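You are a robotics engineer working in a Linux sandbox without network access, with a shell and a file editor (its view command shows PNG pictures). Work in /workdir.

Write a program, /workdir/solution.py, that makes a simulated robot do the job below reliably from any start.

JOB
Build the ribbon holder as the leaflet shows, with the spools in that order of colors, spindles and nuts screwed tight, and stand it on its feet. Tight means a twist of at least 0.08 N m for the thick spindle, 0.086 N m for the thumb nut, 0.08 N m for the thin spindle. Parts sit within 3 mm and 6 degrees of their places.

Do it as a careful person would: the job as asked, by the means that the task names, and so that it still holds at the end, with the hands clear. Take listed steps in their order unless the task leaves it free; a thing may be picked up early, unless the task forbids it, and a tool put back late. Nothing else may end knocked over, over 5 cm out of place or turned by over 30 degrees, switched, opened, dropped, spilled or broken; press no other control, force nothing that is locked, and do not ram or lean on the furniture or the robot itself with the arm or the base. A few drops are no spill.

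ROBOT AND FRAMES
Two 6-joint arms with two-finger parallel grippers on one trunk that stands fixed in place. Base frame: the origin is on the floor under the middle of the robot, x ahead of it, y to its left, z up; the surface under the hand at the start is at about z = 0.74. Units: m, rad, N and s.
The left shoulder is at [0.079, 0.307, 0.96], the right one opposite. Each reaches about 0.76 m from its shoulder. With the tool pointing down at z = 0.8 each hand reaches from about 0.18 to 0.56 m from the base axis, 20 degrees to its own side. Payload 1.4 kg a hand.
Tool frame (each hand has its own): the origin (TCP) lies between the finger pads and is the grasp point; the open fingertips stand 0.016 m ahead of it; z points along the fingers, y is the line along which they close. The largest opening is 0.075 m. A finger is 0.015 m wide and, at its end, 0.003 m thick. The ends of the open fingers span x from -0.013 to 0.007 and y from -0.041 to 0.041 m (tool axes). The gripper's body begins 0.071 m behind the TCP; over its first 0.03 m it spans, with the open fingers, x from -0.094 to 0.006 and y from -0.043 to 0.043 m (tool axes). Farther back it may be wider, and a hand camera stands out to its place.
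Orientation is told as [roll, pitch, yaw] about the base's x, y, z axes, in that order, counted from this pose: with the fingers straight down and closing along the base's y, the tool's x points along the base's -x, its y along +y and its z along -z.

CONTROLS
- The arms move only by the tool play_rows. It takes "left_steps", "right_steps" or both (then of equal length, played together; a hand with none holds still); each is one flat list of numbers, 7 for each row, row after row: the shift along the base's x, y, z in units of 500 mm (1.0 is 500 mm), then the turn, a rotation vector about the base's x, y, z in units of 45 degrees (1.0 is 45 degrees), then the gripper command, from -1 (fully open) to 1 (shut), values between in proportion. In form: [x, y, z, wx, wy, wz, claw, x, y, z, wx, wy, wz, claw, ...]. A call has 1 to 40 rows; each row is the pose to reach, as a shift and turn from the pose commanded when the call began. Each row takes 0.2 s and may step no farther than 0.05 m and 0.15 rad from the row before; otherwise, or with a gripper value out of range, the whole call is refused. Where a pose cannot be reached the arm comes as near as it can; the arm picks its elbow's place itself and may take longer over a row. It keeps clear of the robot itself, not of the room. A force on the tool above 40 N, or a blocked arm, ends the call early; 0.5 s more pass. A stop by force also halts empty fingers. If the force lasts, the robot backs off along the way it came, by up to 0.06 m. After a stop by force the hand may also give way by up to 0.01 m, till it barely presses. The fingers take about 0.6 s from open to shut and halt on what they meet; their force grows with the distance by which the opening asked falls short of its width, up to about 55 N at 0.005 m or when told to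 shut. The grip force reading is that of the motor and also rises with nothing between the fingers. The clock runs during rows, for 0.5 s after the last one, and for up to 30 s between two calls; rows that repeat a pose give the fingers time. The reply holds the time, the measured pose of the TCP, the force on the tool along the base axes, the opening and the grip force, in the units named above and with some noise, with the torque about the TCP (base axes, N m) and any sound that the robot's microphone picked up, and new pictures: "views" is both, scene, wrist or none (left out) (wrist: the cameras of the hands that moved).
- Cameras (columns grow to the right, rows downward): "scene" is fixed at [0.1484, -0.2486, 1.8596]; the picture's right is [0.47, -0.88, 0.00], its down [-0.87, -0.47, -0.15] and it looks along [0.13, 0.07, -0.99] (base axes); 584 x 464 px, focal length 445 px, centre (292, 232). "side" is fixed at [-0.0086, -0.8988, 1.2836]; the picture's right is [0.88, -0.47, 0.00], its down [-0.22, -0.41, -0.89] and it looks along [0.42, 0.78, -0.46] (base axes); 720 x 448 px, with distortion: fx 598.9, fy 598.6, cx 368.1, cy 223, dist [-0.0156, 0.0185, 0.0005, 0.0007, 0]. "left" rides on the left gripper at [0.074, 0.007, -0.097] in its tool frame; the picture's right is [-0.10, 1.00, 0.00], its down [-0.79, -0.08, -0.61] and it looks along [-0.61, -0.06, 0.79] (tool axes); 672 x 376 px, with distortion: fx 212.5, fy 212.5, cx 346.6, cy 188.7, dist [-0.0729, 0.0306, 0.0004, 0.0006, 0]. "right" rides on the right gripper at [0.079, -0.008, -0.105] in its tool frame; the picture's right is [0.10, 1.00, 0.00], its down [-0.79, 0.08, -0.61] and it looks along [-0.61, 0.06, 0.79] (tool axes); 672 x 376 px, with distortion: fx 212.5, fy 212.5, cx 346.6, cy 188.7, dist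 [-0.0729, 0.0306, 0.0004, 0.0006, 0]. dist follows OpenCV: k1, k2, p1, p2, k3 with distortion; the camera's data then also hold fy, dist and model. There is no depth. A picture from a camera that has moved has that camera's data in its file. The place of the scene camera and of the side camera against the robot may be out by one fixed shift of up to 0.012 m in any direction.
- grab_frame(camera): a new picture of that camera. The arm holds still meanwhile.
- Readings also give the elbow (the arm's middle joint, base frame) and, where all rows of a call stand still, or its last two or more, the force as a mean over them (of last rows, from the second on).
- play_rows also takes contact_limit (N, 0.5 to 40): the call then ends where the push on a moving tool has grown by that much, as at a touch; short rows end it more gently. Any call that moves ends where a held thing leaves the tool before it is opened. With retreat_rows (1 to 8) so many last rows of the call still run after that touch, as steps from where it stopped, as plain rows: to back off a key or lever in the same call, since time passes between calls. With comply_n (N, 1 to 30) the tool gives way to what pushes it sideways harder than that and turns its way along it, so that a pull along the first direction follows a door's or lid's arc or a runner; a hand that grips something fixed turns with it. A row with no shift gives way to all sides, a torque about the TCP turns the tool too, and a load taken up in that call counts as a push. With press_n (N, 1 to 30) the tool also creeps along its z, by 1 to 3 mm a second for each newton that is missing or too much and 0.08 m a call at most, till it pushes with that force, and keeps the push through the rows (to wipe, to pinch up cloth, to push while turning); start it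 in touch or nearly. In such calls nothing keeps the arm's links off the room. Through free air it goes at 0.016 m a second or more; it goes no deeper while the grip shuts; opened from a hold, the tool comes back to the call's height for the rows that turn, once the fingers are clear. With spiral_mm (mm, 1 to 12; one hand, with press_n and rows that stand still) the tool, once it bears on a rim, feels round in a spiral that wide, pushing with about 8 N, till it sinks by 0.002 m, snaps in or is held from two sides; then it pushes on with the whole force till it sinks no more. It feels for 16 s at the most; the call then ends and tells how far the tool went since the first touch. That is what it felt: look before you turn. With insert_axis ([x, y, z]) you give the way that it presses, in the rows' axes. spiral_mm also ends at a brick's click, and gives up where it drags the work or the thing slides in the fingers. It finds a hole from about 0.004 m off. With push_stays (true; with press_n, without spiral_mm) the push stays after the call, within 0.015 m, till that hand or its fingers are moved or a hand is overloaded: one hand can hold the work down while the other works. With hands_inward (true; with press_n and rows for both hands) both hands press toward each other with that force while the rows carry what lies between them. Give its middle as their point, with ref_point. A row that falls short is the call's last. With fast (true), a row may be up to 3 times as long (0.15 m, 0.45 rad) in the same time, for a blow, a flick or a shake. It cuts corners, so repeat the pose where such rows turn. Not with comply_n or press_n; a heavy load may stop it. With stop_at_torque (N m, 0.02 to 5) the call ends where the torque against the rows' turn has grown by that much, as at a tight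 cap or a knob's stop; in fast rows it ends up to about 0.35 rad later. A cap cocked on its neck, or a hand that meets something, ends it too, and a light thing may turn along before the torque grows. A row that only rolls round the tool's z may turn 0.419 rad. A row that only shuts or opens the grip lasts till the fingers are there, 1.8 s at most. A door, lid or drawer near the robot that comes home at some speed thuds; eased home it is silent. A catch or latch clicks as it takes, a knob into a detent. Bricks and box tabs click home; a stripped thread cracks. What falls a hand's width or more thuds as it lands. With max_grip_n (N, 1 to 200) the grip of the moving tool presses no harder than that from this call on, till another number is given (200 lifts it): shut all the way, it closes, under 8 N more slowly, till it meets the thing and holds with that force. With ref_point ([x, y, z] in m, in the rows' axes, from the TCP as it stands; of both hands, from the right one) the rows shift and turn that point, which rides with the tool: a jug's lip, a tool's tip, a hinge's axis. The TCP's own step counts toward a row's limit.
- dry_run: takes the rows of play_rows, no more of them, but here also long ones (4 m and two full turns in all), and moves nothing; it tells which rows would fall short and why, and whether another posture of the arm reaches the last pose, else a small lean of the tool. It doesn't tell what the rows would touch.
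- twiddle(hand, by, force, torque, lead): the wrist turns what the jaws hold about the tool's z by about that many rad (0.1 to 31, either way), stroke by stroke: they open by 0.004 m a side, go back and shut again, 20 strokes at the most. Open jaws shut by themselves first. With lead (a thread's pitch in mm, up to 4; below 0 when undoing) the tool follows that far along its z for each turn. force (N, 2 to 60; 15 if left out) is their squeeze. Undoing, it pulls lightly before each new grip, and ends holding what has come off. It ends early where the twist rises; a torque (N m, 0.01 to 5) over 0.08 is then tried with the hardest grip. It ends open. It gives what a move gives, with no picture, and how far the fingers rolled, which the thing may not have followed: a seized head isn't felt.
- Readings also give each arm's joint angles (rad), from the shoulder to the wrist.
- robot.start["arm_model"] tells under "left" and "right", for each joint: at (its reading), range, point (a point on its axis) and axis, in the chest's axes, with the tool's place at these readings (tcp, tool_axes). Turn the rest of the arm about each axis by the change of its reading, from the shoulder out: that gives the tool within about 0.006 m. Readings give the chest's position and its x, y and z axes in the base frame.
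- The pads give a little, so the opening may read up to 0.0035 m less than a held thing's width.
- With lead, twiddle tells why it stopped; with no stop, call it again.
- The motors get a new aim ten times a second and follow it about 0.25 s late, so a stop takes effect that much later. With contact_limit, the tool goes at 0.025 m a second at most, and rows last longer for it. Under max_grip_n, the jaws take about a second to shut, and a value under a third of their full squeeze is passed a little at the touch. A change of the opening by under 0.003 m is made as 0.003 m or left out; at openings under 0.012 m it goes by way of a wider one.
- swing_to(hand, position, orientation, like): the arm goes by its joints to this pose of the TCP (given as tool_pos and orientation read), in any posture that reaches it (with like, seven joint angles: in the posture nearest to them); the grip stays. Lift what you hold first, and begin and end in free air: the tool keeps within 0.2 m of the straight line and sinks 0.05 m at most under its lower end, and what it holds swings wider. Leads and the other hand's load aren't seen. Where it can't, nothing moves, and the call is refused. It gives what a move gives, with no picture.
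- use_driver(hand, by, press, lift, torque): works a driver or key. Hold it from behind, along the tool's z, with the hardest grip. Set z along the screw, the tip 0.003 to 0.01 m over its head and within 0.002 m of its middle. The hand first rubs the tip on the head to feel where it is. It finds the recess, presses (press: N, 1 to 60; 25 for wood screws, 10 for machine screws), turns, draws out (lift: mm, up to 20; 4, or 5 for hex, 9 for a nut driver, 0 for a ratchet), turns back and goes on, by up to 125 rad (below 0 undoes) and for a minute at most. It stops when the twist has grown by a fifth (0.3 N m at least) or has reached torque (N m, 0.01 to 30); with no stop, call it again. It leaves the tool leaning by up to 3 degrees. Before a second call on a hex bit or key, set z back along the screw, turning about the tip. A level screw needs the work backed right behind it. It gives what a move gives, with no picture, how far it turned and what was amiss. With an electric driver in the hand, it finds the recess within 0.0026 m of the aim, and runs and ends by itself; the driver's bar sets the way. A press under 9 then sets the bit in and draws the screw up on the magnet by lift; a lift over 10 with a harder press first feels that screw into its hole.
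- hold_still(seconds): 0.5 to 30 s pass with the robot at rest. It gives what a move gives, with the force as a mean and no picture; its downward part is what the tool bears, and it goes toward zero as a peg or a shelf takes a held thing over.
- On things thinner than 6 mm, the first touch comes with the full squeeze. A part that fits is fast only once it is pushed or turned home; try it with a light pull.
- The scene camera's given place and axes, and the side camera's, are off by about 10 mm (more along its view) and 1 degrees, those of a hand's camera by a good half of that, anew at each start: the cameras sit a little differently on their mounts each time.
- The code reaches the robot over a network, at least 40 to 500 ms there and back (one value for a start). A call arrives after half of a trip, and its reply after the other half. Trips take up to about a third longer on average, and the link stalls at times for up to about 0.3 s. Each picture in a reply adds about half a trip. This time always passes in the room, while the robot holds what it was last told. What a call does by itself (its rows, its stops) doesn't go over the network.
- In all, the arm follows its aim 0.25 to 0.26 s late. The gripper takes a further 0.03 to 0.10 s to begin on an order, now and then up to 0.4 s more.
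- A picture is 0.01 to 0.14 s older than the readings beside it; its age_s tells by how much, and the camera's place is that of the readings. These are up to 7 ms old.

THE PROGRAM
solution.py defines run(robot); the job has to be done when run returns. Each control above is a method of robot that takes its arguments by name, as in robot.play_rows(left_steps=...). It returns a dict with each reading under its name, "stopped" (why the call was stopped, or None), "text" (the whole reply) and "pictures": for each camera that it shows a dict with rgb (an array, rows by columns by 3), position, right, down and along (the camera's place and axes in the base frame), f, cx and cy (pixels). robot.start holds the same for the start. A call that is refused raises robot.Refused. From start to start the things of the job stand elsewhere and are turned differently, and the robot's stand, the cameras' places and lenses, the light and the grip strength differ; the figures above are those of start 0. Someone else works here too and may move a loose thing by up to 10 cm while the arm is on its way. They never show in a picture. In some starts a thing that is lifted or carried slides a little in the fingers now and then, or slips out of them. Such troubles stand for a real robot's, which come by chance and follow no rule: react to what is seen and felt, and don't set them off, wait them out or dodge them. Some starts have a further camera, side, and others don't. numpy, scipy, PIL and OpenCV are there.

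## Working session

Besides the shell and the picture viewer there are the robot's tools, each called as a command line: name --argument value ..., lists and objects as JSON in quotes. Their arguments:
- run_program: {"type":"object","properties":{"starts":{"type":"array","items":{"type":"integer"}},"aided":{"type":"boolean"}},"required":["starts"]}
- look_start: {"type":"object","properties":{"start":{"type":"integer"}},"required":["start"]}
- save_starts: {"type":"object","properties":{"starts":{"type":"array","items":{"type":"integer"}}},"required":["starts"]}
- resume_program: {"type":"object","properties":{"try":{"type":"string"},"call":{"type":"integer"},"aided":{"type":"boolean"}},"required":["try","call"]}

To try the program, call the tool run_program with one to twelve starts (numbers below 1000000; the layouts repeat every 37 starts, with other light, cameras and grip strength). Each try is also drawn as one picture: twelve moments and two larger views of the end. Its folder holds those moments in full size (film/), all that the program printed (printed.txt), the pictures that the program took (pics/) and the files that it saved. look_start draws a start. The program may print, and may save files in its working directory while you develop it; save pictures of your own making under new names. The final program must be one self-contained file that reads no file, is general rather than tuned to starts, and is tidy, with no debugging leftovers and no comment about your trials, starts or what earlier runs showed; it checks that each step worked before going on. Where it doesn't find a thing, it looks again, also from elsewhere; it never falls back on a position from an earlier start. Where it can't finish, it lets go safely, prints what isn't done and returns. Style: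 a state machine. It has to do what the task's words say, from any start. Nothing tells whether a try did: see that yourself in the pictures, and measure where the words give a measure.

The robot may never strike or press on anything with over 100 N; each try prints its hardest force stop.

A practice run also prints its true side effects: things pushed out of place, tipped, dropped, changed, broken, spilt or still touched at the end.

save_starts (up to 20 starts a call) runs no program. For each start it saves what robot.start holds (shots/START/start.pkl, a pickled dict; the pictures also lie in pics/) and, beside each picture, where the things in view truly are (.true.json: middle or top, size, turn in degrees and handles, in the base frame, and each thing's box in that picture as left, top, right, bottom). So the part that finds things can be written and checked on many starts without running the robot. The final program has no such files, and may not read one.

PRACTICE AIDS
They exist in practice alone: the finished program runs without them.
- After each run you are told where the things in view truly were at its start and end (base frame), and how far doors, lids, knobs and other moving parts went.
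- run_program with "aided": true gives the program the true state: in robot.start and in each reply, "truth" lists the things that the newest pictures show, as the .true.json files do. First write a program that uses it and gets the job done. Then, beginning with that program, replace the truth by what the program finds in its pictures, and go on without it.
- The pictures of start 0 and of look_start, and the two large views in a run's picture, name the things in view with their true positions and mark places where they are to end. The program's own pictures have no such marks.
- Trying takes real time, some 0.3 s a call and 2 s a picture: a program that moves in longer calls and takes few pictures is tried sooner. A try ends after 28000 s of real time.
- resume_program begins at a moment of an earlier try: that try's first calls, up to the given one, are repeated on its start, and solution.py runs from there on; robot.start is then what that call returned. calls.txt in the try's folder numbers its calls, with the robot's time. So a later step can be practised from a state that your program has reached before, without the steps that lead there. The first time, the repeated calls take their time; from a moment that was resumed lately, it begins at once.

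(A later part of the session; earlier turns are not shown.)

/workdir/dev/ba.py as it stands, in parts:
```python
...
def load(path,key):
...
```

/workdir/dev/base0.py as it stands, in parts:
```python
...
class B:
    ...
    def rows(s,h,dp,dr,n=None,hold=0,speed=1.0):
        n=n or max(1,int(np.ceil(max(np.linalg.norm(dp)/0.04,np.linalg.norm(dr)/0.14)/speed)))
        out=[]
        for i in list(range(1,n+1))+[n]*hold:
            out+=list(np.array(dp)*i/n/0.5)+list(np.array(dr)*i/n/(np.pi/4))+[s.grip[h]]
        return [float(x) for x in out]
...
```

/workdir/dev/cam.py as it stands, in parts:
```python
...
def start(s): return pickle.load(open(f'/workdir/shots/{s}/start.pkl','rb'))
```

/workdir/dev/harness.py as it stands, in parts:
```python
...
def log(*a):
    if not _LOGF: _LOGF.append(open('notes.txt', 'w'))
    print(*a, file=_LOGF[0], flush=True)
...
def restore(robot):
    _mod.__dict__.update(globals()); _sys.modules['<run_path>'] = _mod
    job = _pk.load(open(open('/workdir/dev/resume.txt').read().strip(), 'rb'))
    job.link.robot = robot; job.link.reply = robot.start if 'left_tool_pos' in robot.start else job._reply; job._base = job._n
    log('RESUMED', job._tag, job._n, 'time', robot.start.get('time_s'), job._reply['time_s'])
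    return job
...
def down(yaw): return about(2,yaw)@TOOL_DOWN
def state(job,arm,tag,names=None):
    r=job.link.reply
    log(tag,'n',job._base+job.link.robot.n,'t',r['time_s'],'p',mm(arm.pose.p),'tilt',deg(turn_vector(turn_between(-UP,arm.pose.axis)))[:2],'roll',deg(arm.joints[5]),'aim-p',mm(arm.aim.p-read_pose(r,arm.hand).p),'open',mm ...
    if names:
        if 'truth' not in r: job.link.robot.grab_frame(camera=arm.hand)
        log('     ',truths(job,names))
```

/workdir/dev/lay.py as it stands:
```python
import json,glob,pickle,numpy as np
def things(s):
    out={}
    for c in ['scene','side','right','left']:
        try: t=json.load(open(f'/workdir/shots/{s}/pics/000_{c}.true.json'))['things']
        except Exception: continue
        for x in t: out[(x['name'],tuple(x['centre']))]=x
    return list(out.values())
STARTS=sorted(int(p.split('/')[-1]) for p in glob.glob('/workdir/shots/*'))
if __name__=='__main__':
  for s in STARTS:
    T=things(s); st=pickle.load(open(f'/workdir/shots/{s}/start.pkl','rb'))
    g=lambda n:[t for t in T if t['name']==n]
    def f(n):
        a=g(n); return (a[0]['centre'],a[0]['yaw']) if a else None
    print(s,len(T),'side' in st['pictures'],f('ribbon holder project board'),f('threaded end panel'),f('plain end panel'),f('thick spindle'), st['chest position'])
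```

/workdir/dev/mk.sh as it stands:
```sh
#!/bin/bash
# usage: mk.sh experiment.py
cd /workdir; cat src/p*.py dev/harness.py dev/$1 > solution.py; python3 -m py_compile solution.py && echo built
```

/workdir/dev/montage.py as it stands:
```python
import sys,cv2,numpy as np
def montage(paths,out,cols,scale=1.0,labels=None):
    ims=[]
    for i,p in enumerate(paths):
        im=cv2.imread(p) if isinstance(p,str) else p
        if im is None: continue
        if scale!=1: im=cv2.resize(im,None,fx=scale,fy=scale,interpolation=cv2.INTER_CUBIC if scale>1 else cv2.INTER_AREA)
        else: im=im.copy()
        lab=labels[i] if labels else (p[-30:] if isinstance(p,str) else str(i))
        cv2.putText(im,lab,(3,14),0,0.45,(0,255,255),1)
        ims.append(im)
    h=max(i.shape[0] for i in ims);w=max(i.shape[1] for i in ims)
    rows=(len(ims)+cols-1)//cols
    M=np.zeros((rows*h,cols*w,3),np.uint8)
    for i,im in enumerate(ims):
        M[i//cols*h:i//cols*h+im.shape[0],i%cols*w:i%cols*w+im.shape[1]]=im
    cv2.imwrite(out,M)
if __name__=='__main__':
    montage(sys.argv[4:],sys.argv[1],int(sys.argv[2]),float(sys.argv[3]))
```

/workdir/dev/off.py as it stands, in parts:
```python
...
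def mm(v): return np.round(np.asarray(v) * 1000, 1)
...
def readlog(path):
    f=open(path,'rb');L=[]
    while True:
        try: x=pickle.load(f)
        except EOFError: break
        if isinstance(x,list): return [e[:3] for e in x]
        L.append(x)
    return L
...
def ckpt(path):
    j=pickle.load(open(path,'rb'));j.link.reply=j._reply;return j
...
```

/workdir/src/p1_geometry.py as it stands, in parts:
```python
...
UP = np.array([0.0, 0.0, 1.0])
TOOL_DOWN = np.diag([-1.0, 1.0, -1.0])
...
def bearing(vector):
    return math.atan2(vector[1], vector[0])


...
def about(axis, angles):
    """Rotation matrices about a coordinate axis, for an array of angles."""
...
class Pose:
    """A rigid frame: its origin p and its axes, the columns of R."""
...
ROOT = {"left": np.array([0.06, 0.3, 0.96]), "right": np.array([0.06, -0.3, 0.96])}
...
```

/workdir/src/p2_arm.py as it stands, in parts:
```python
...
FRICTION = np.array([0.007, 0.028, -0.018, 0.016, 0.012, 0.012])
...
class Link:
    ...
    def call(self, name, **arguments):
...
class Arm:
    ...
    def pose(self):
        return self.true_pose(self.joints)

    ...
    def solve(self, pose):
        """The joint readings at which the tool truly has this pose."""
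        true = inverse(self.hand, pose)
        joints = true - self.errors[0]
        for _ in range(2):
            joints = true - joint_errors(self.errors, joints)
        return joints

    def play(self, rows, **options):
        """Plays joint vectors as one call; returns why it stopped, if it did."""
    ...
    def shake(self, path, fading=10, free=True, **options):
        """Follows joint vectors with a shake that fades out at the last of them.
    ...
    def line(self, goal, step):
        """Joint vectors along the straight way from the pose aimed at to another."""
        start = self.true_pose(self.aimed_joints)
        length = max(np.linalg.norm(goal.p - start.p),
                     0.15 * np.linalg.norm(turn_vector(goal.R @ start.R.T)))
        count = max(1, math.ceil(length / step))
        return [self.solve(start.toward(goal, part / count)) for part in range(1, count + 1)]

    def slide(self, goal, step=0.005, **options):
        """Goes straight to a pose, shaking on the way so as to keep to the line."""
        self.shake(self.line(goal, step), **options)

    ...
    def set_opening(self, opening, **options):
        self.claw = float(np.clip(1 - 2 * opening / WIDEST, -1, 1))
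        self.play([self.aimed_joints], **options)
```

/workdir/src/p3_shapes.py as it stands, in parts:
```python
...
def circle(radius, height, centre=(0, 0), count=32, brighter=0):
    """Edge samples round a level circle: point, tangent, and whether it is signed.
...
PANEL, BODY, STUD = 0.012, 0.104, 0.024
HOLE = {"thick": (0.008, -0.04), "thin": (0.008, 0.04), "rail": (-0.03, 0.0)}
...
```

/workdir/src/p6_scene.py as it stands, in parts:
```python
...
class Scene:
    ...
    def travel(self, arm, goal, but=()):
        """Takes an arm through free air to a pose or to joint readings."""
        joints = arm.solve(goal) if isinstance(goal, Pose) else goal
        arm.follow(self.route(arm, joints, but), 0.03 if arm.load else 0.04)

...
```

View /tmp/m.png

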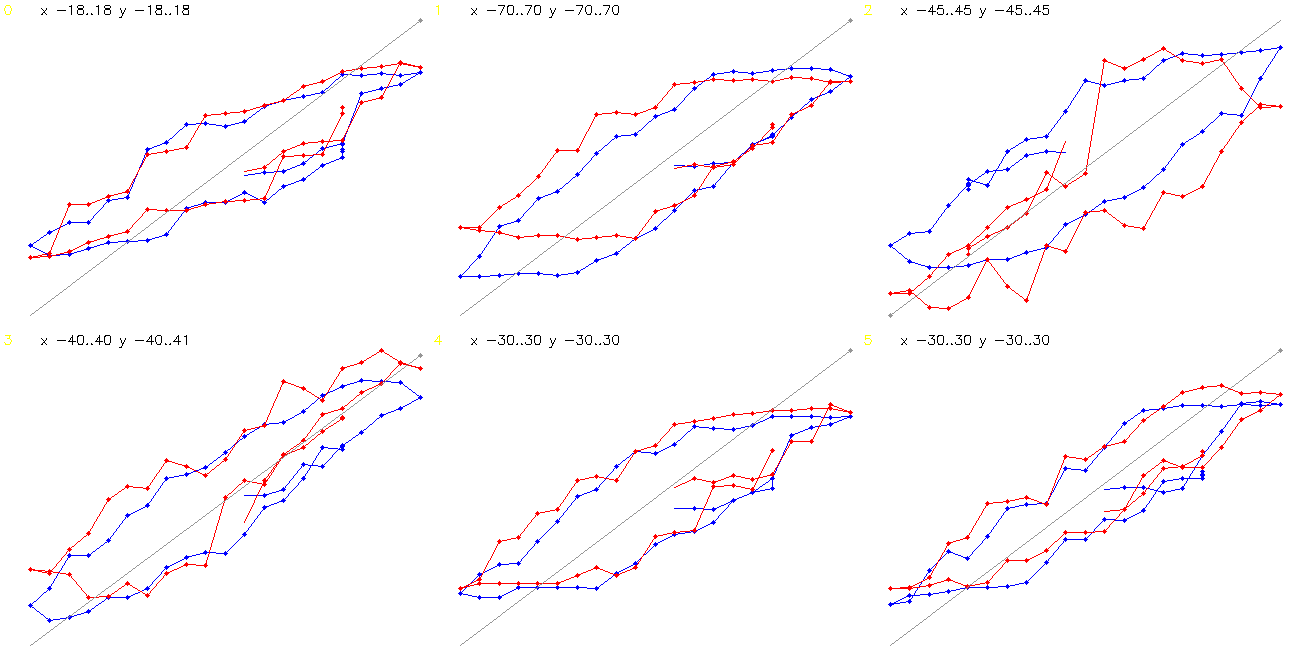

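```bash
cd /workdir/dev; cat >> off.py <<'E'
def plot(series,w=430,h=330):
    im=np.full((h,w,3),255,np.uint8);X=np.concatenate([s[0] for s in series]);Y=np.concatenate([s[1] for s in series])
    f=lambda x,y:(int(30+(x-X.min())/np.ptp(X)*(w-40)),int(h-15-(y-Y.min())/np.ptp(Y)*(h-35)))
    for (x,y),c in zip(series,[(255,0,0),(0,0,255),(150,150,150),(0,160,0)]):
        P=[f(a,b) for a,b in zip(x,y)]
        for a,b in zip(P,P[1:]): cv2.line(im,a,b,c,1);cv2.circle(im,b,2,c,-1)
    cv2.putText(im,'x %.1f..%.1f y %.1f..%.1f'%(X.min(),X.max(),Y.min(),Y.max()),(40,14),0,0.45,(0,0,0),1);return im
E
cat > a.py <<'E'
from off import *
O=pickle.load(open('../runs/015_start0/hy.pkl','rb'))
L=readlog('../runs/015_start0/log.pkl')
o=O[1]
for r,l in zip(o[:46],L[-49:]): print(r[0],mm(r[1:7]),mm(r[7:]-o[0,7:])[[0,1,3,4,5,6]],l[2]['time_s'],l[2]['right_wrist_force'])
E
python3 a.py; cat x1.py x2.py e3.py | head -70
```

```text
0.25 [-0.5 -0.7  7.8 -6.3  2.  -2.9] [0. 0. 0. 0. 0. 0.] 289.4 [1.1, 0.1, -0.3]
0.5 [ 0.   1.2 -6.7  5.5  3.8 -2.5] [  2.   0. -12.  10.   0.   0.] 290.3 [-3.2, -1.4, 0.3]
0.75 [ 1.9  0.1 -9.9 12.7  3.1  4.5] [  3.   0. -15.  19.   2.   9.] 291.2 [-5.5, -3.4, -0.7]
1.0 [  2.9   1.4 -12.1  16.4   4.5   7.6] [  3.   0. -15.  21.   2.  10.] 292.1 [-5.5, -3.5, -0.4]
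1.25 [  3.1  10.3 -18.2  23.8   3.7   6.2] [  5.   9. -24.  31.   2.  10.] 293.1 [-7.2, -4.0, -0.6]
1.5 [  3.2  11.7 -23.8  25.4   4.6   6.2] [  5.  12. -31.  33.   2.  10.] 294.0 [-1.9, -1.8, 1.1]
1.75 [  7.7  24.9 -26.6  29.6  11.4  10.3] [  9.  25. -33.  37.   9.  12.] 294.9 [-5.8, -3.6, -1.0]
2.0 [  8.3  29.3 -33.2  32.1  11.4  15.9] [  9.  28. -38.  37.   9.  17.] 295.8 [-4.4, -2.7, -0.4]
2.25 [ 12.5  40.7 -38.3  37.8  19.   17.6] [ 14.  40. -45.  45.  16.  21.] 296.7 [-6.1, -3.9, -0.2]
2.5 [ 11.9  41.  -38.3  36.3  17.2  20.9] [ 14.  42. -47.  45.  16.  26.] 297.6 [-1.9, -1.8, 0.6]
2.25 [ 12.3  40.3 -37.4  37.9  18.1  21.4] [ 14.  40. -45.  45.  16.  26.] 298.5 [-6.9, -4.4, -1.0]
2.0 [ 12.   42.1 -42.8  41.5  18.1  21.1] [ 14.  40. -49.  49.  16.  26.] 299.4 [-2.9, -2.8, -0.8]
1.75 [ 11.8  42.7 -42.9  37.9  17.8  22.8] [ 12.  42. -47.  42.  14.  26.] 300.3 [2.9, 1.8, 1.1]
1.5 [ 11.4  41.  -39.8  36.5  17.8  22.3] [ 12.  40. -47.  43.  14.  24.] 301.2 [-2.4, -0.9, 0.5]
1.25 [ 10.2  41.8 -28.2  27.6  17.1  21.3] [ 12.  40. -33.  33.  14.  24.] 302.1 [4.1, 3.1, 0.3]
1.0 [  9.6  41.1 -36.3  30.9  16.9  18.5] [ 10.  40. -43.  38.  14.  23.] 303.0 [-3.3, -2.1, -1.1]
0.75 [  7.9  41.6 -40.6  32.7  16.1  15.7] [  9.  40. -45.  38.  12.  17.] 303.9 [0.8, 0.3, 0.1]
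0.5 [  7.4  40.3 -23.7  20.6  15.5  11.3] [  9.  40. -31.  28.  12.  14.] 304.8 [6.3, 3.9, -0.5]
0.25 [  6.6  39.4 -25.6  19.1  14.8  10.4] [  9.  37. -28.  23.  12.  14.] 305.7 [6.6, 4.3, 0.7]
0.0 [  6.3  28.6 -13.6  11.1  10.5   7.8] [  7.  28. -21.  17.   7.  12.] 306.6 [6.4, 3.7, -0.2]
-0.25 [  6.1  25.2 -13.    6.7   9.4   8.3] [  7.  25. -21.  14.   7.  10.] 307.5 [6.3, 3.8, -0.2]
-0.5 [  2.4  26.3 -17.6   9.2   3.4  -1.4] [  3.  23. -19.  14.   0.   2.] 308.6 [5.2, 2.7, -1.3]
-0.75 [  1.9  25.3 -18.6  10.8   4.4   0.1] [  3.  23. -19.  14.   0.   2.] 309.5 [2.6, 1.8, -0.4]
-1.0 [ 1.5  8.  -7.7  3.3  3.4 -0.8] [  3.   7. -15.  10.   0.   2.] 310.4 [5.2, 2.6, 0.3]
-1.25 [-2.9  8.  -8.9  3.9 -2.4 -1.2] [ -2.   7. -15.  10.  -5.   0.] 311.3 [4.9, 3.1, -1.0]
-1.5 [-3.4 -4.5 -5.7  0.1 -3.3 -8.2] [-2. -7. -9.  3. -5. -5.] 312.2 [5.4, 2.7, 0.8]
-1.75 [ -4.4 -13.5   4.8  -9.2  -8.2  -9.4] [ -4. -14.  -3.   0. -12.  -7.] 313.1 [7.2, 4.1, 0.0]
-2.0 [ -4.4 -19.2  13.9 -13.6  -9.  -16.3] [ -4. -19.   7.  -7. -14. -14.] 314.0 [3.9, 3.0, -0.4]
-2.25 [-10.2 -28.6  19.1 -20.3 -16.6 -18.3] [ -9. -30.  12. -14. -19. -16.] 314.9 [3.8, 2.6, 0.0]
-2.5 [-10.7 -28.4  18.6 -19.1 -18.5 -18.6] [ -9. -30.  14. -12. -21. -16.] 315.8 [2.1, 0.5, -1.2]
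-2.25 [-10.6 -30.   18.2 -19.8 -17.5 -18.6] [ -9. -31.  12. -12. -21. -16.] 316.7 [6.2, 4.1, 0.6]
-2.0 [-10.  -30.8  24.1 -20.4 -17.5 -17.9] [ -9. -33.  23. -18. -21. -16.] 317.6 [6.3, 4.2, 0.3]
-1.75 [ -8.9 -33.2  32.9 -26.8 -17.5 -16.8] [ -9. -33.  26. -19. -21. -16.] 318.5 [6.3, 3.9, 0.2]
-1.5 [ -8.2 -32.4  31.8 -26.5 -17.5 -18.1] [ -7. -33.  26. -21. -21. -14.] 319.4 [4.7, 2.1, 0.2]
-1.25 [ -7.6 -32.3  32.6 -22.9 -17.5 -17.3] [ -7. -33.  28. -18. -21. -16.] 320.3 [-0.4, -1.4, -0.4]
-1.0 [ -5.  -34.2  36.3 -26.4 -15.9 -12.9] [ -4. -33.  26. -18. -19. -10.] 321.2 [-1.7, -1.0, -1.5]
-0.75 [ -5.1 -33.3  32.9 -20.3 -14.2 -12.8] [ -4. -33.  25. -12. -19. -10.] 322.1 [-5.4, -2.7, -2.4]
-0.5 [ -5.1 -32.2  30.2 -17.8 -15.8 -10.8] [ -4. -33.  23. -11. -17.  -9.] 323.0 [-4.9, -2.8, -1.5]
-0.25 [ -4.4 -33.8  32.7 -18.1 -14.3  -7.1] [ -4. -33.  23.  -9. -17.  -5.] 323.9 [-4.2, -3.2, 0.0]
0.0 [ -4.  -21.   -1.9   0.6  -8.   -7.1] [ -4. -21.  -7.   7. -11.  -5.] 324.8 [-5.3, -3.4, -1.6]
0.25 [ -3.9 -17.9  -5.8   5.5  -7.1  -6.8] [ -2. -21.  -9.   9. -11.  -5.] 325.7 [-4.3, -2.8, 0.2]
0.5 [ -3.7 -13.2  -1.6   4.3  -6.6  -2.4] [ -2. -14.  -9.  10. -11.   0.] 326.6 [-3.7, -3.2, 0.3]
0.75 [  1.4   0.4 -14.2  12.5   2.2   0.8] [  2.   2. -24.  23.  -2.   3.] 327.6 [-5.1, -4.4, 0.3]
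1.0 [  1.4   2.7 -18.4  14.6   2.4   5.8] [  2.   4. -26.  23.  -2.   7.] 328.6 [-0.5, -0.8, 1.2]
1.25 [  1.6   8.9 -21.   18.9   1.7   6.3] [  3.   7. -26.  24.  -2.   9.] 329.4 [-3.0, -2.3, 0.7]
1.5 [  6.5  18.9 -24.8  22.6   9.5   8.6] [  7.  18. -29.  28.   5.  10.] 330.3 [-5.7, -2.7, -0.1]
def run(robot):
    link=Link(Recorder(robot));R=Arm(link,'right');L=Arm(link,'left')
    L.follow([np.r_[L.joints[0],RESTING[1:]],RESTING+[0.6,0,0,0,0,0]]);R.follow([np.r_[R.joints[0],RESTING[1:]]])
    R.shake(R.aimed_joints)
    for P in (Pose([0.38,-0.1,0.92],about(2,0.5)@TOOL_DOWN),Pose([0.42,-0.05,0.85],about(2,-0.6)@TOOL_DOWN)):
        q=R.solve(P);log('q',q)
        R.follow([R.solve(P.shifted([0,0,0.04])),q]);R.settle(P);R.settle(P)
        for A in (0.8,1.0,1.25,1.5,2,2.5):
            E=[];X=[]
            for sg in (1,-1,1,-1):
                R.play([q+sg*A*FRICTION*(-1)**i for i in range(7)]+[q]);E.append(R.joints-q);X.append(R.pose.p-P.p)
            E=np.array(E);X=np.array(X);w=np.array([1,-1,1,-1])/4
            log(A,'half swing',mm(w@E),'mean',mm(E.mean(0)),'tcp',mm(w@X),mm(X.mean(0)))
LOOKOUTS = np.array([(-0.7, 0.25, 1.6, 1.3, 0.1, 0.3), (-0.35, 0.45, 1.3, 1.3, -0.2, -0.9), (0.0, -0.1, 1.85, 1.3, 0.0, 0.0),
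                     (0.1, 0.55, 1.1, 1.35, 0.2, 1.2), (0.5, 0.2, 1.65, 0.95, 0.0, -0.3), (0.6, 0.55, 1.05, 1.45, -0.3, -1.0), (0.95, 0.45, 1.3, 1.1, -0.15, 0.0)])
def experiment(robot):
    link=Link(robot);arms=[Arm(link,h) for h in('left','right')];S=Scene(arms);V=[]
    for a in arms: S.park(a);a.shake([a.aimed_joints])
    for a in arms:
        sg=np.array([-1,1,1,1,-1,-1]) if a.hand=='left' else 1
        for q in LOOKOUTS:
            V.append(S.view_from(a,q*sg));log(a.hand,a.pose.p,mm(a.joints-q*sg))
        S.park(a)
def run(robot):
    b=B(robot);T=robot.start['truth']
    rack=np.array([t['centre'] for t in T if 'thick' in t['name']][0]);pp=np.array([t['centre'] for t in T if 'plain' in t['name']][0])
    try:
        h='right'
        q=b.q['left'].copy();q[1:]=[0,1.5,1.3,1.57,0];b.goq('left',q);q[0]=-0.6;b.goq('left',q)
        q=b.q[h].copy();q[1:]=[0,1.5,1.3,1.57,0];b.goq(h,q)
        q0,ok=b.ik(h,[0.4,-0.05,0.97],ori(0,0,0.6));b.goq(h,q0)
        q0,ok=b.ik(h,[0.4,-0.05,0.87],ori(0,0,0.6));b.goq(h,q0)
        for d in [0.04]+[0.002]*8+[0.01]*3+[-0.03]+[-0.003]*16+[-0.01]*3+[0.03]+[0.003]*16:
            b.goq(h,b.q[h]+d*np.array([0.5,1,-1,1,1,1]))
        b.call('hold_still',seconds=3)
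        for j in range(6):
            for d in [0.06,0.01,0.01,0.002,0.002,-0.07,-0.01,-0.01,-0.002,-0.002]:
                b.goq(h,b.q[h]+d*np.eye(6)[j]*(0.5 if j==0 else 1))
        b.go(h,[0.36,-0.05,0.95],ori(0,0,0.6))
        for g in [-1,-0.5,0,0.5,1]:
            b.grip[h]=g;b.goq(h,b.q[h],views='wrist')
        b.grip[h]=-1
        # other hand looks at it
        q,ok=b.ik('left',[0.36,0.13,0.93],ori(0,0,0));R=rv([0,0,-np.pi/2])@ori(0,-0.7,0)
        q,ok=b.ik('left',[0.36,0.15,0.93],R);print(ok,q);b.goq('left',q)
        for yaw in [-1.0,0,1.57,2.4]:
            b.go(h,[0.36,-0.05,0.93],ori(0,0,yaw));b.call('grab_frame',camera='left')
    finally: save()
```

```bash
cd /workdir/dev; cat > a.py <<'E'
from off import *
job=ckpt('../runs/011_start0/ck/0072_surveyed.pkl');arm=job.right
L=readlog('../runs/014_start0/log.pkl')
for i,(n,k,r) in enumerate(L[1:],1):
    job.link.reply=r
    g=Pose((0.42,-0.2,0.87),about(2,0.28)@TOOL_DOWN) if i<25 else Pose((0.46,-0.05,0.86),about(2,-0.6)@TOOL_DOWN)
    print(i,len(k['right_steps'])//7,k.get('fast'),mm(arm.pose.p-g.p),mm(arm.joints-arm.solve(g)),r['right_wrist_force'])
import lay
st=pickle.load(open('../shots/0/start.pkl','rb'));print([ (j['range']) for j in st['arm_model']['right']['joints']] if 'joints' in st['arm_model']['right'] else st['arm_model']['right'])
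E
python3 a.py
```

```text
1 10 None [-6.6 -3.   5.6] [ -8.4 -28.1  24.    9.8 -14.6 -10.8] [-3.0, -1.1, 0.0]
2 12 None [ 0.5 -0.1 -0.6] [-2.7  1.7 -0.6 -1.7 -5.  -0.1] [1.7, 0.0, -0.2]
3 5 None [-3.3 -0.4 -4.8] [ 5.  14.5  0.4  8.8 11.   9.7] [3.6, 1.8, -0.5]
4 5 None [-2.4 -1.9  4.5] [ -5.8 -29.6  27.3 -12.7  -8.8 -10.2] [-4.6, -2.1, -0.6]
5 16 None [-3.5 -1.2 -0.4] [ -0.7 -10.6  19.8  -5.5  -0.2  -0.1] [-3.5, -1.1, -0.7]
6 16 None [-0.8 -0.6  0.9] [-0.3 -0.8 -1.5  6.1  1.9  2.3] [-1.0, -0.5, -0.8]
7 16 None [-2.3 -0.7 -0.1] [ 0.6 -2.2  5.5  4.5  1.6 -0.8] [-3.0, -0.6, -0.7]
8 16 None [-2.  -0.5 -0.4] [ 1.2 -1.   4.5  3.3  2.7  1.8] [2.3, 0.3, 0.0]
9 18 True [-3.1  0.3  0.4] [ 3.7 -5.5  8.7  3.7  1.7  1.4] [0.1, 0.6, -0.6]
10 18 True [-2.4 -0.7  0.7] [ 1.8 -6.8  9.1  1.5  3.8 -0.6] [-1.6, -1.1, -0.1]
11 18 True [-1.1  0.   0.7] [ 2.4 -3.1  2.7  2.3  3.9  1.1] [0.1, -0.6, -0.1]
12 18 True [-0.8 -0.8  0.2] [-0.5 -0.4  0.7  3.4  1.8 -0.9] [-1.5, -0.3, -0.9]
13 22 None [-2.1 -0.3 -2.3] [ 0.2  2.2  7.4 -0.9 -0.4  2.8] [0.1, 0.3, -0.7]
14 22 None [-1.7 -0.3 -1.4] [ 0.3  2.7  2.9  3.  -0.5 -1.1] [-1.2, -0.5, -2.2]
15 22 None [-1.1 -1.1 -1.6] [-1.9 -0.2  7.6 -3.7  0.8  0.7] [0.7, 0.6, -0.1]
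16 22 None [-0.7  0.2 -0.3] [ 1.   1.4 -0.4  2.5 -0.2 -0.4] [0.0, 0.6, 0.3]
17 22 True [-2.8 -0.7  0.1] [ 0.2 -9.8 16.1 -4.6 -0.1  0.8] [-1.2, -0.8, -0.4]
18 22 True [-0.6 -0.4  0.2] [-0.7 -3.9  5.3 -2.6  0.1  1.9] [0.7, 0.1, 0.3]
19 22 True [0.1 0.  0.7] [ 0.6  1.2 -4.7  5.2  0.9 -1.8] [2.0, 0.9, 0.2]
20 22 True [0.7 0.6 1.3] [ 1.1 -1.  -4.3  1.9  0.1 -0.3] [2.5, 0.7, -0.2]
21 16 True [-2.1 -0.3 -0.8] [ 2.1 -0.7  5.7  1.9  3.7  2.8] [-2.0, -0.3, -0.8]
22 16 True [-1.9  0.1 -0.7] [ 2.  -1.8  6.7 -0.2  0.8  0.6] [-2.0, -0.6, -0.7]
23 16 True [-1.5 -0.5 -2.9] [ 1.4  5.1  5.1 -1.4  3.6  1. ] [1.0, 0.8, -1.0]
24 16 True [-0.4  0.6  0.1] [ 2.5  2.9 -4.3  5.4  3.   5.2] [1.0, 0.1, 0.3]
25 7 None [ 4.3 -0.6  9.3] [ -3.8 -11.9 -16.7  -0.3  -0.7 -40.5] [-6.0, -2.7, -0.9]
26 12 None [-1.3  0.1 -2.6] [ 3.7  5.9 -1.2  4.2  7.   5.5] [0.5, 0.8, -0.2]
27 5 None [-1.7 -1.5 -9.2] [ 2.1 24.6 -8.9  9.4 10.1  5.5] [1.5, 1.0, -0.7]
28 5 None [ 1.1 -1.4 10.7] [ -6.9 -35.4  23.4 -13.6 -11.  -13. ] [-5.3, -4.3, -1.6]
29 16 None [-2.3 -1.3 -2.5] [-0.9 -4.2 18.8 -6.3 -2.1 -1. ] [-3.3, -2.4, -0.7]
30 16 None [-1.9 -0.9  3.1] [  0.4 -18.   21.2  -5.9   0.4  -0.1] [-0.3, 0.2, -0.8]
31 16 None [-0.3 -1.   3.3] [ -1.4 -10.6   6.6   0.3  -0.1  -2. ] [-3.4, -1.1, -1.8]
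32 16 None [ 0.6 -0.3  4. ] [-0.9 -8.3 -1.   2.1  0.5 -1.7] [-2.7, -0.8, -0.1]
33 18 True [-4.1 -2.2 -6.7] [ 0.8  0.3 27.5 -9.5  2.4 -5. ] [1.1, 1.2, -0.3]
34 18 True [-1.6 -1.2 -1. ] [-0.4 -3.6 11.3 -1.9  1.1 -0.6] [0.1, 1.1, 0.4]
35 18 True [ 0.1 -0.5  1.1] [ -0.9   4.8 -13.1  12.3   0.2  -1.2] [4.5, 2.2, 1.1]
36 18 True [-0.1 -0.2  0.7] [ 0.6  0.9 -4.7  4.6  2.1 -1.9] [1.3, 0.7, 0.2]
37 22 None [-2.8 -2.3 -4.4] [ -1.3  -6.9  31.2 -15.    0.4  -4.4] [-1.0, -0.7, -1.5]
38 22 None [-0.5 -1.1  0.9] [-1.4 -9.8 14.6 -7.6  0.4 -1.9] [-2.4, -0.2, -0.7]
39 22 None [-1.4  0.2 -3.7] [ 1.9  7.8  0.9  0.7  0.5 -0.2] [2.9, 2.1, -0.4]
40 22 None [ 0.5 -0.4  3.3] [-1.4 -6.9 -0.5  2.  -0.9 -2. ] [0.4, 0.7, 0.7]
41 22 True [-0.8 -1.3 -0.6] [-1.3 -7.4 16.3 -8.5  0.7 -3.8] [-1.4, -0.7, -0.4]
42 22 True [ 1.  -1.2  6. ] [ -2.5 -12.6  -1.    3.7   1.3  -5.4] [-5.8, -3.4, -1.2]
43 22 True [-1.3 -1.3 -1.1] [-0.4 -5.8 15.1 -6.2  1.9 -3.8] [3.7, 2.0, 0.4]
44 22 True [-0.5 -1.   4.4] [ -1.2 -17.8  15.2  -5.5  -0.   -4. ] [-4.0, -2.1, -0.8]
45 16 True [2.2 1.2 5.6] [  0.3  -0.8 -21.8  11.    0.6  -2.6] [0.9, 0.4, 1.0]
46 16 True [-0.3 -0.1  2.2] [ 0.6 -4.  -1.4  3.5  0.7 -4. ] [1.4, 1.3, 1.2]
47 16 True [-0.9 -0.5  4.7] [ 0.4 -8.9 -2.2  9.2  0.7 -4.1] [-3.9, -2.0, -0.6]
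48 16 True [-1.9 -0.9 -0.7] [ 0.3 -6.1 14.8 -3.7  0.7  1. ] [1.0, 0.2, -0.1]
{'at': [0.01326, 0.20124, 0.0, 1.66295, 1.27915, 1.55963, 0.011], 'range': [[-2.58309, 3.01942], [-1.53589, 2.05949], [0.0, 0.0], [0.03491, 3.05433], [-1.53589, 1.53589], [0.03491, 3.10669], [-2.05949, 2.05949]], 'point': [[0.06, -0.3, -0.0409], [0.08, -0.2997, 0.0], [0.08, -0.2997, 0.0], [0.1327, -0.299, 0.2587], [0.3846, -0.2957, 0.2453], [0.424, -0.2952, 0.1712], [0.3844, -0.2953, 0.136]], 'axis': [[0.0, 0.0, 1.0], [-0.0133, 0.9999, 0.0], [0.0, 0.0, 0.0], [-0.0133, 0.9999, 0.0], [-0.0133, 0.9999, 0.0], [-0.9999, -0.0133, 0.0017], [-0.0018, 0.0111, -0.9999]], 'slides': [False, False, False, False, False, False, False], 'tcp': [0.3402, -0.2939, 0.0051], 'tool_axes': [[-1.0, -0.0022, 0.0018], [-0.0022, 0.9999, 0.0111], [-0.0018, 0.0111, -0.9999]]}
```

```bash
cd /workdir; cat > dev/x6.py <<'E'
def experiment(robot):
    job=restore(robot); sc=job.scene; arm=job.right;out=[]
    g=Pose((0.46,-0.05,0.86),down(-0.6));sc.travel(arm,g);arm.shake([arm.solve(g)]);arm.shake([arm.solve(g)]);q=arm.solve(g)
    def raw(tag,rows,n=8,**k):
        log(tag)
        for i in range(n):
            R=rows(i)
            r=job.link.call('play_rows',right_steps=[float(x) for row in R for x in (*(np.array(row)/500),0,0,0,-1)],**k)
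            log('  ',mm(arm.pose.p-g.p),mm(arm.joints-q),r['right_wrist_force'],r['right_moment'],r['time_s'])
    raw('still',lambda i:[(0,0,0)]*2,4)
    for d in (0.02,0.2,0.6,1.5):
        raw('tiny %s'%d,lambda i:[(0,0,d*(-1)**i)]*3,6)
    raw('there and back',lambda i:[(0,0,1.5),(0,0,0),(0,0,0),(0,0,0)],6)
    sizes=np.linspace(2.5,0.8,10)
    log('shakes')
    for i in range(8):
        arm.play([q+FRICTION*a*(-1)**k for k,a in enumerate([1.2,*sizes])]+[q]*3);r=job.link.reply
        log('  ',mm(arm.pose.p-g.p),mm(arm.joints-q),r['right_wrist_force'],r['right_moment'],r['time_s'])
E
dev/mk.sh x6.py
```

```text
built
```

resume_program --try "011_start0" --call 72

```text
start 0: the program ran to its end; ended at 310 s after 45 calls; force stops 0; side effects: none; picture: runs/016_start0/film.png
truly, at the start (base frame, m): threaded end panel middle [0.416, -0.16, 0.755], turned -91.0 degrees; broad ribbon spool middle [0.468, -0.015, 0.765], turned -87.0 degrees; broad ribbon spool middle [0.299, -0.114, 0.765], turned -2.0 degrees; broad ribbon spool middle [0.43, 0.249, 0.765], turned 138.0 degrees; narrow ribbon spool middle [0.546, -0.08, 0.759], turned 7.0 degrees; narrow ribbon spool middle [0.244, 0.266, 0.758], turned 164.0 degrees; narrow ribbon spool middle [0.492, 0.067, 0.759], turned 159.0 degrees; narrow ribbon spool middle [0.556, 0.148, 0.759], turned 87.0 degrees; narrow ribbon spool middle [0.404, 0.118, 0.759], turned -105.0 degrees; cross rail middle [0.3, -0.518, 0.815], turned -91.0 degrees; plain end panel middle [0.431, -0.46, 0.794], turned -91.0 degrees; thick spindle middle [0.302, -0.418, 0.822], turned -91.0 degrees; thumb nut middle [0.548, -0.222, 0.757], turned 29.0 degrees; thin spindle middle [0.301, -0.468, 0.822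], turned -91.0 degrees; thumb nut middle [0.495, -0.415, 0.757], turned 100.0 degrees; ribbon holder project board middle [0.431, -0.16, 0.752], turned -91.0 degrees
truly, at the end (base frame, m): threaded end panel middle [0.416, -0.16, 0.755], turned -91.0 degrees; broad ribbon spool middle [0.468, -0.015, 0.765], turned -87.0 degrees; broad ribbon spool middle [0.299, -0.114, 0.765], turned -2.0 degrees; broad ribbon spool middle [0.43, 0.249, 0.765], turned 138.0 degrees; narrow ribbon spool middle [0.546, -0.08, 0.759], turned 7.0 degrees; narrow ribbon spool middle [0.244, 0.266, 0.758], turned 164.0 degrees; narrow ribbon spool middle [0.492, 0.067, 0.759], turned 159.0 degrees; narrow ribbon spool middle [0.556, 0.148, 0.759], turned 87.0 degrees; narrow ribbon spool middle [0.404, 0.118, 0.759], turned -105.0 degrees; cross rail middle [0.3, -0.518, 0.815], turned -91.0 degrees; plain end panel middle [0.431, -0.46, 0.794], turned -91.0 degrees; thick spindle middle [0.302, -0.418, 0.822], turned -91.0 degrees; thumb nut middle [0.548, -0.222, 0.757], turned 29.0 degrees; thin spindle middle [0.301, -0.468, 0.822], turned -91.0 degrees; thumb nut middle [0.495, -0.415, 0.757], turned 100.0 degrees; ribbon holder project board middle [0.431, -0.16, 0.752], turned -91.0 degrees
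```

```bash
cd /workdir; cat runs/016_start0/notes.txt
```

```text
RESUMED surveyed 72 time 227.3 227.3
still
   [2.4 1.3 8.3] [  1.2 -16.8  -3.8  -2.2   3.2  -0.3] [-5.1, -3.0, -0.5] [-0.02, 0.01, -0.06] 238.4
   [2.4 1.3 8.3] [  1.2 -16.8  -3.8  -2.2   3.2  -0.3] [-5.7, -2.6, -1.6] [-0.01, -0.04, 0.01] 239.5
   [2.5 1.3 8.3] [  1.1 -16.2  -4.9  -1.7   3.2  -0.4] [-5.1, -3.7, -0.8] [0.0, -0.04, -0.01] 240.6
   [2.5 1.4 8.3] [  1.3 -15.9  -5.5  -1.4   3.2  -0.3] [-5.3, -3.0, -0.7] [0.02, 0.0, 0.0] 241.7
tiny 0.02
   [2.6 1.4 8.3] [  1.2 -15.3  -6.6  -0.9   3.2  -0.4] [-5.2, -2.7, -0.7] [0.01, -0.03, 0.03] 243.0
   [2.7 1.4 8.3] [  1.1 -14.7  -7.7  -0.4   3.2  -0.4] [-4.8, -3.3, -1.0] [-0.03, -0.02, 0.04] 244.3
   [2.7 1.4 8.3] [  1.1 -14.7  -7.7  -0.4   3.2  -0.4] [-5.0, -2.9, -0.5] [0.0, -0.06, 0.01] 245.6
   [2.8 1.4 8.3] [  1.  -14.1  -8.8   0.1   3.2  -0.5] [-4.0, -2.7, -0.1] [0.07, -0.04, -0.03] 246.9
   [2.8 1.4 8.3] [  1.  -14.1  -8.8   0.1   3.2  -0.5] [-4.8, -2.2, -0.2] [-0.01, -0.03, -0.03] 248.2
   [2.9 1.5 8.3] [  1.1 -13.2 -10.5   0.9   3.2  -0.5] [-5.4, -3.0, -1.1] [-0.01, -0.05, -0.01] 249.5
tiny 0.2
   [2.8 1.8 8.3] [  1.8 -12.8 -11.1   1.2   3.3   0.2] [-1.6, -1.1, -0.4] [0.01, -0.04, -0.01] 250.8
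   [3.1 1.8 8.4] [  1.5 -11.  -14.9   3.2   3.2  -0.1] [0.7, 0.1, 0.2] [-0.06, 0.0, 0.01] 252.1
   [3.  1.7 8.3] [  1.4 -11.9 -12.8   2.    3.2  -0.2] [0.2, 1.3, 0.9] [0.01, -0.04, 0.02] 253.4
   [3.  1.7 8.2] [  1.4 -12.  -12.3   1.6   3.2  -0.2] [1.0, 0.4, 0.3] [0.03, -0.01, -0.01] 254.7
   [2.9 1.6 8.1] [  1.3 -12.9 -10.2   0.4   3.2  -0.3] [1.4, 0.7, 1.3] [-0.01, 0.01, 0.02] 256.1
   [2.7 1.9 8. ] [  2.  -13.1  -9.4  -0.2   3.3   0.4] [1.7, 0.6, 1.0] [0.04, 0.03, 0.0] 257.4
tiny 0.6
   [2.5 1.9 8. ] [  2.6 -11.9 -11.7   2.7   4.2   1.1] [-0.1, -0.7, 0.9] [0.03, 0.02, 0.01] 258.7
   [2.7 1.6 7.9] [  1.8 -11.1 -12.8   3.    4.1   0.3] [2.0, 0.3, 0.3] [0.02, -0.02, 0.01] 260.0
   [2.6 1.5 7.8] [  1.7 -12.  -10.7   1.8   4.1   0.2] [1.8, 1.4, 0.4] [0.01, 0.0, -0.02] 261.3
   [2.7 1.5 7.8] [  1.1 -10.7 -12.5   3.2   2.3  -0.3] [1.4, 1.2, 0.5] [0.0, 0.01, -0.02] 262.6
   [2.6 1.5 7.7] [  1.2 -11.3 -11.    2.3   2.3  -0.2] [1.0, 1.2, -0.1] [0.0, 0.01, -0.02] 263.9
   [2.5 1.4 7.6] [  1.1 -12.2  -8.9   1.1   2.3  -0.3] [0.0, 1.3, 0.9] [0.0, -0.01, 0.03] 265.2
tiny 1.5
   [2.6 1.2 7.4] [  0.9  -9.8 -12.8   4.3   3.2   1.5] [-1.4, -1.1, -0.4] [0.03, -0.05, 0.02] 266.5
   [2.2 0.8 6.9] [  0.7 -11.9  -6.8   1.4   3.6   1.4] [1.6, -0.1, 0.1] [-0.02, 0.01, 0.01] 267.8
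   [2.  0.8 6.8] [  0.9 -13.1  -4.2   0.    3.6   1.6] [-0.6, -0.1, -0.7] [0.01, -0.03, -0.06] 269.1
   [1.8 1.2 6.7] [  2.  -11.1  -7.5   2.2   4.    0.7] [1.3, 0.6, 1.1] [-0.04, 0.04, 0.0] 270.4
   [1.8 0.9 6.7] [  0.7 -12.2  -5.2   0.9   1.7  -0.6] [-0.1, 0.0, -0.4] [0.07, -0.03, -0.01] 271.7
   [1.7 1.2 6.6] [  1.3 -11.8  -5.5   0.8   1.7   0.1] [1.6, 1.6, 0.4] [-0.02, 0.03, 0.01] 273.0
there and back
   [1.7 1.2 6.4] [  1.3 -11.8  -4.7   0.1   1.7   0.1] [2.5, 0.8, 1.3] [-0.05, 0.0, -0.01] 274.5
   [1.8 0.8 6.4] [  0.5 -12.5  -3.5  -0.6   1.7  -0.7] [1.5, 2.2, 0.6] [0.01, 0.03, 0.03] 276.0
   [2.  0.8 6.3] [ 0.4 -9.  -9.8  4.   2.6  0.2] [2.2, 0.8, 1.3] [-0.04, 0.03, -0.01] 277.5
   [2.  0.6 6.1] [ 0.  -9.6 -7.8  2.7  2.6 -0.1] [-1.5, -0.8, 0.9] [0.02, 0.02, 0.0] 279.0
   [2.  0.5 6.1] [-0.2 -9.9 -7.2  2.4  2.6 -0.3] [-1.1, -0.5, -0.2] [0.0, 0.0, -0.01] 280.5
   [1.8 0.9 6. ] [ 0.8 -9.6 -7.4  2.3  2.5 -0.4] [-0.7, -0.4, 0.8] [0.04, -0.02, 0.03] 282.0
shakes
   [-1.6 -1.  -0.9] [ 0.1 -2.   7.9  0.9  1.6  1.9] [1.0, 0.5, 1.0] [0.0, 0.02, -0.04] 285.5
   [0.4 0.9 2.5] [  1.2   2.7 -14.9  11.    0.1   2.7] [-0.4, 0.7, 0.6] [0.0, -0.02, -0.01] 289.0
   [-2.5 -2.5 -5.1] [-3.2  6.8  9.7  2.1 -2.9 -2.9] [0.7, 1.1, -0.4] [-0.05, 0.01, -0.01] 292.5
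   [-1.3 -2.1 -3.2] [-2.9  4.   6.3  1.8 -0.4  0.1] [-3.7, -1.1, -0.8] [0.05, -0.04, 0.01] 296.0
   [-1.2 -2.1 -4.4] [-2.7  7.6  4.2  2.   0.4  0.3] [2.8, 1.4, 0.5] [-0.02, 0.01, -0.02] 299.5
   [ 0.2 -1.  -2. ] [-1.8  7.1 -5.3  4.   1.1 -0. ] [0.5, -0.9, 0.0] [0.0, 0.03, 0.04] 303.0
   [-3.9 -2.4 -4.5] [-0.6 -3.8 26.4 -5.6  0.8  2.5] [-3.7, -1.4, -0.9] [-0.03, -0.04, 0.01] 306.6
   [-1.6 -1.3 -0.4] [-0.6 -4.5 10.5 -0.2  1.1  1.2] [0.4, 0.9, -0.1] [-0.01, 0.03, -0.02] 310.1
```

```bash
cd /workdir; cat > dev/x5.py <<'E'
BAND=np.array([0.005,0.023,0.014,0.011,0.010,0.010])
def at_roll(arm,p,roll):
    yaw=bearing(p-ROOT[arm.hand])-roll
    for _ in range(3): yaw+=arm.solve(Pose(p,down(yaw)))[5]-roll
    return Pose(p,down(yaw))
def orbit(arm,p,r0,r1,step=0.2,sink=0.0,claws=None):
    n=math.ceil(abs(r1-r0)/step)
    Q=np.array([arm.solve(at_roll(arm,p-sink*k/n*UP,r0+(r1-r0)*k/n)) for k in range(n+1)])
    V=np.gradient(Q,axis=0)
    return list(Q+BAND*np.tanh(V/0.002))+[Q[-1]]
def experiment(robot):
    job=restore(robot); sc=job.scene; arm=job.right; T=job.things
    rod=T['thick']; panel=T['threaded panel'];N=['thick','threaded']
    hole=panel.pose((*HOLE['thick'],0))
    p=hole+(BODY-0.015+0.01)*UP
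    arm.play(orbit(arm,p+0.012*UP,0.05,-1.85),fast=True);state(job,arm,'rolled');log(mm(p))
    arm.slide(at_roll(arm,p+0.005*UP,-1.85));state(job,arm,'hover')
    arm.slide(at_roll(arm,p-0.008*UP,-1.85),0.002,free=False,views='wrist');state(job,arm,'down',N)
    for i in range(12):
        arm.play(orbit(arm,p-0.008*UP,-1.85,1.85,0.12 if i==0 else 0.2),fast=True,views='wrist');state(job,arm,'stroke',N)
        arm.set_opening(0.04);
        arm.play(orbit(arm,p,1.85,-1.85,0.3),fast=True);state(job,arm,'back')
        arm.set_opening(0,max_grip_n=12);state(job,arm,'shut')
E
echo /workdir/runs/012_start0/ck/0086_over.pkl > dev/resume.txt; dev/mk.sh x5.py
```

```text
built
```

resume_program --try "012_start0" --call 86 --aided true

```text
start 0: the program ran to its end; ended at 430 s after 51 calls; force stops 0; side effects: ribbon thick is still touched; picture: runs/017_start0/film.png
truly, at the start (base frame, m): threaded end panel middle [0.416, -0.16, 0.755], turned -91.0 degrees; broad ribbon spool middle [0.468, -0.015, 0.765], turned -87.0 degrees; broad ribbon spool middle [0.299, -0.114, 0.765], turned -2.0 degrees; broad ribbon spool middle [0.43, 0.249, 0.765], turned 138.0 degrees; narrow ribbon spool middle [0.546, -0.08, 0.759], turned 7.0 degrees; narrow ribbon spool middle [0.244, 0.266, 0.758], turned 164.0 degrees; narrow ribbon spool middle [0.492, 0.067, 0.759], turned 159.0 degrees; narrow ribbon spool middle [0.556, 0.148, 0.759], turned 87.0 degrees; narrow ribbon spool middle [0.404, 0.118, 0.759], turned -105.0 degrees; cross rail middle [0.3, -0.518, 0.815], turned -91.0 degrees; plain end panel middle [0.431, -0.46, 0.794], turned -91.0 degrees; thick spindle middle [0.302, -0.418, 0.822], turned -91.0 degrees; thumb nut middle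 [0.548, -0.222, 0.757], turned 29.0 degrees; thin spindle middle [0.301, -0.468, 0.822], turned -91.0 degrees; thumb nut middle [0.495, -0.415, 0.757], turned 100.0 degrees; ribbon holder project board middle [0.431, -0.16, 0.752], turned -91.0 degrees
truly, at the end (base frame, m): threaded end panel middle [0.455, -0.175, 0.755], turned -163.0 degrees; broad ribbon spool middle [0.468, -0.015, 0.765], turned -87.0 degrees; broad ribbon spool middle [0.294, -0.094, 0.765], turned 18.0 degrees; broad ribbon spool middle [0.43, 0.249, 0.765], turned 138.0 degrees; narrow ribbon spool middle [0.546, -0.08, 0.759], turned 7.0 degrees; narrow ribbon spool middle [0.244, 0.266, 0.758], turned 164.0 degrees; narrow ribbon spool middle [0.492, 0.067, 0.759], turned 159.0 degrees; narrow ribbon spool middle [0.556, 0.148, 0.759], turned 87.0 degrees; narrow ribbon spool middle [0.404, 0.118, 0.759], turned -105.0 degrees; cross rail middle [0.3, -0.518, 0.815], turned -91.0 degrees; plain end panel middle [0.431, -0.46, 0.794], turned -91.0 degrees; thick spindle middle [0.42, -0.195, 0.82], turned -54.0 degrees; thumb nut middle [0.565, -0.262, 0.757], turned -149.0 degrees; thin spindle middle [0.301, -0.468, 0.822], turned -91.0 degrees; thumb nut middle [0.495, -0.415, 0.757], turned 100.0 degrees; ribbon holder project board middle [0.431, -0.16, 0.752], turned -91.0 degrees
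```

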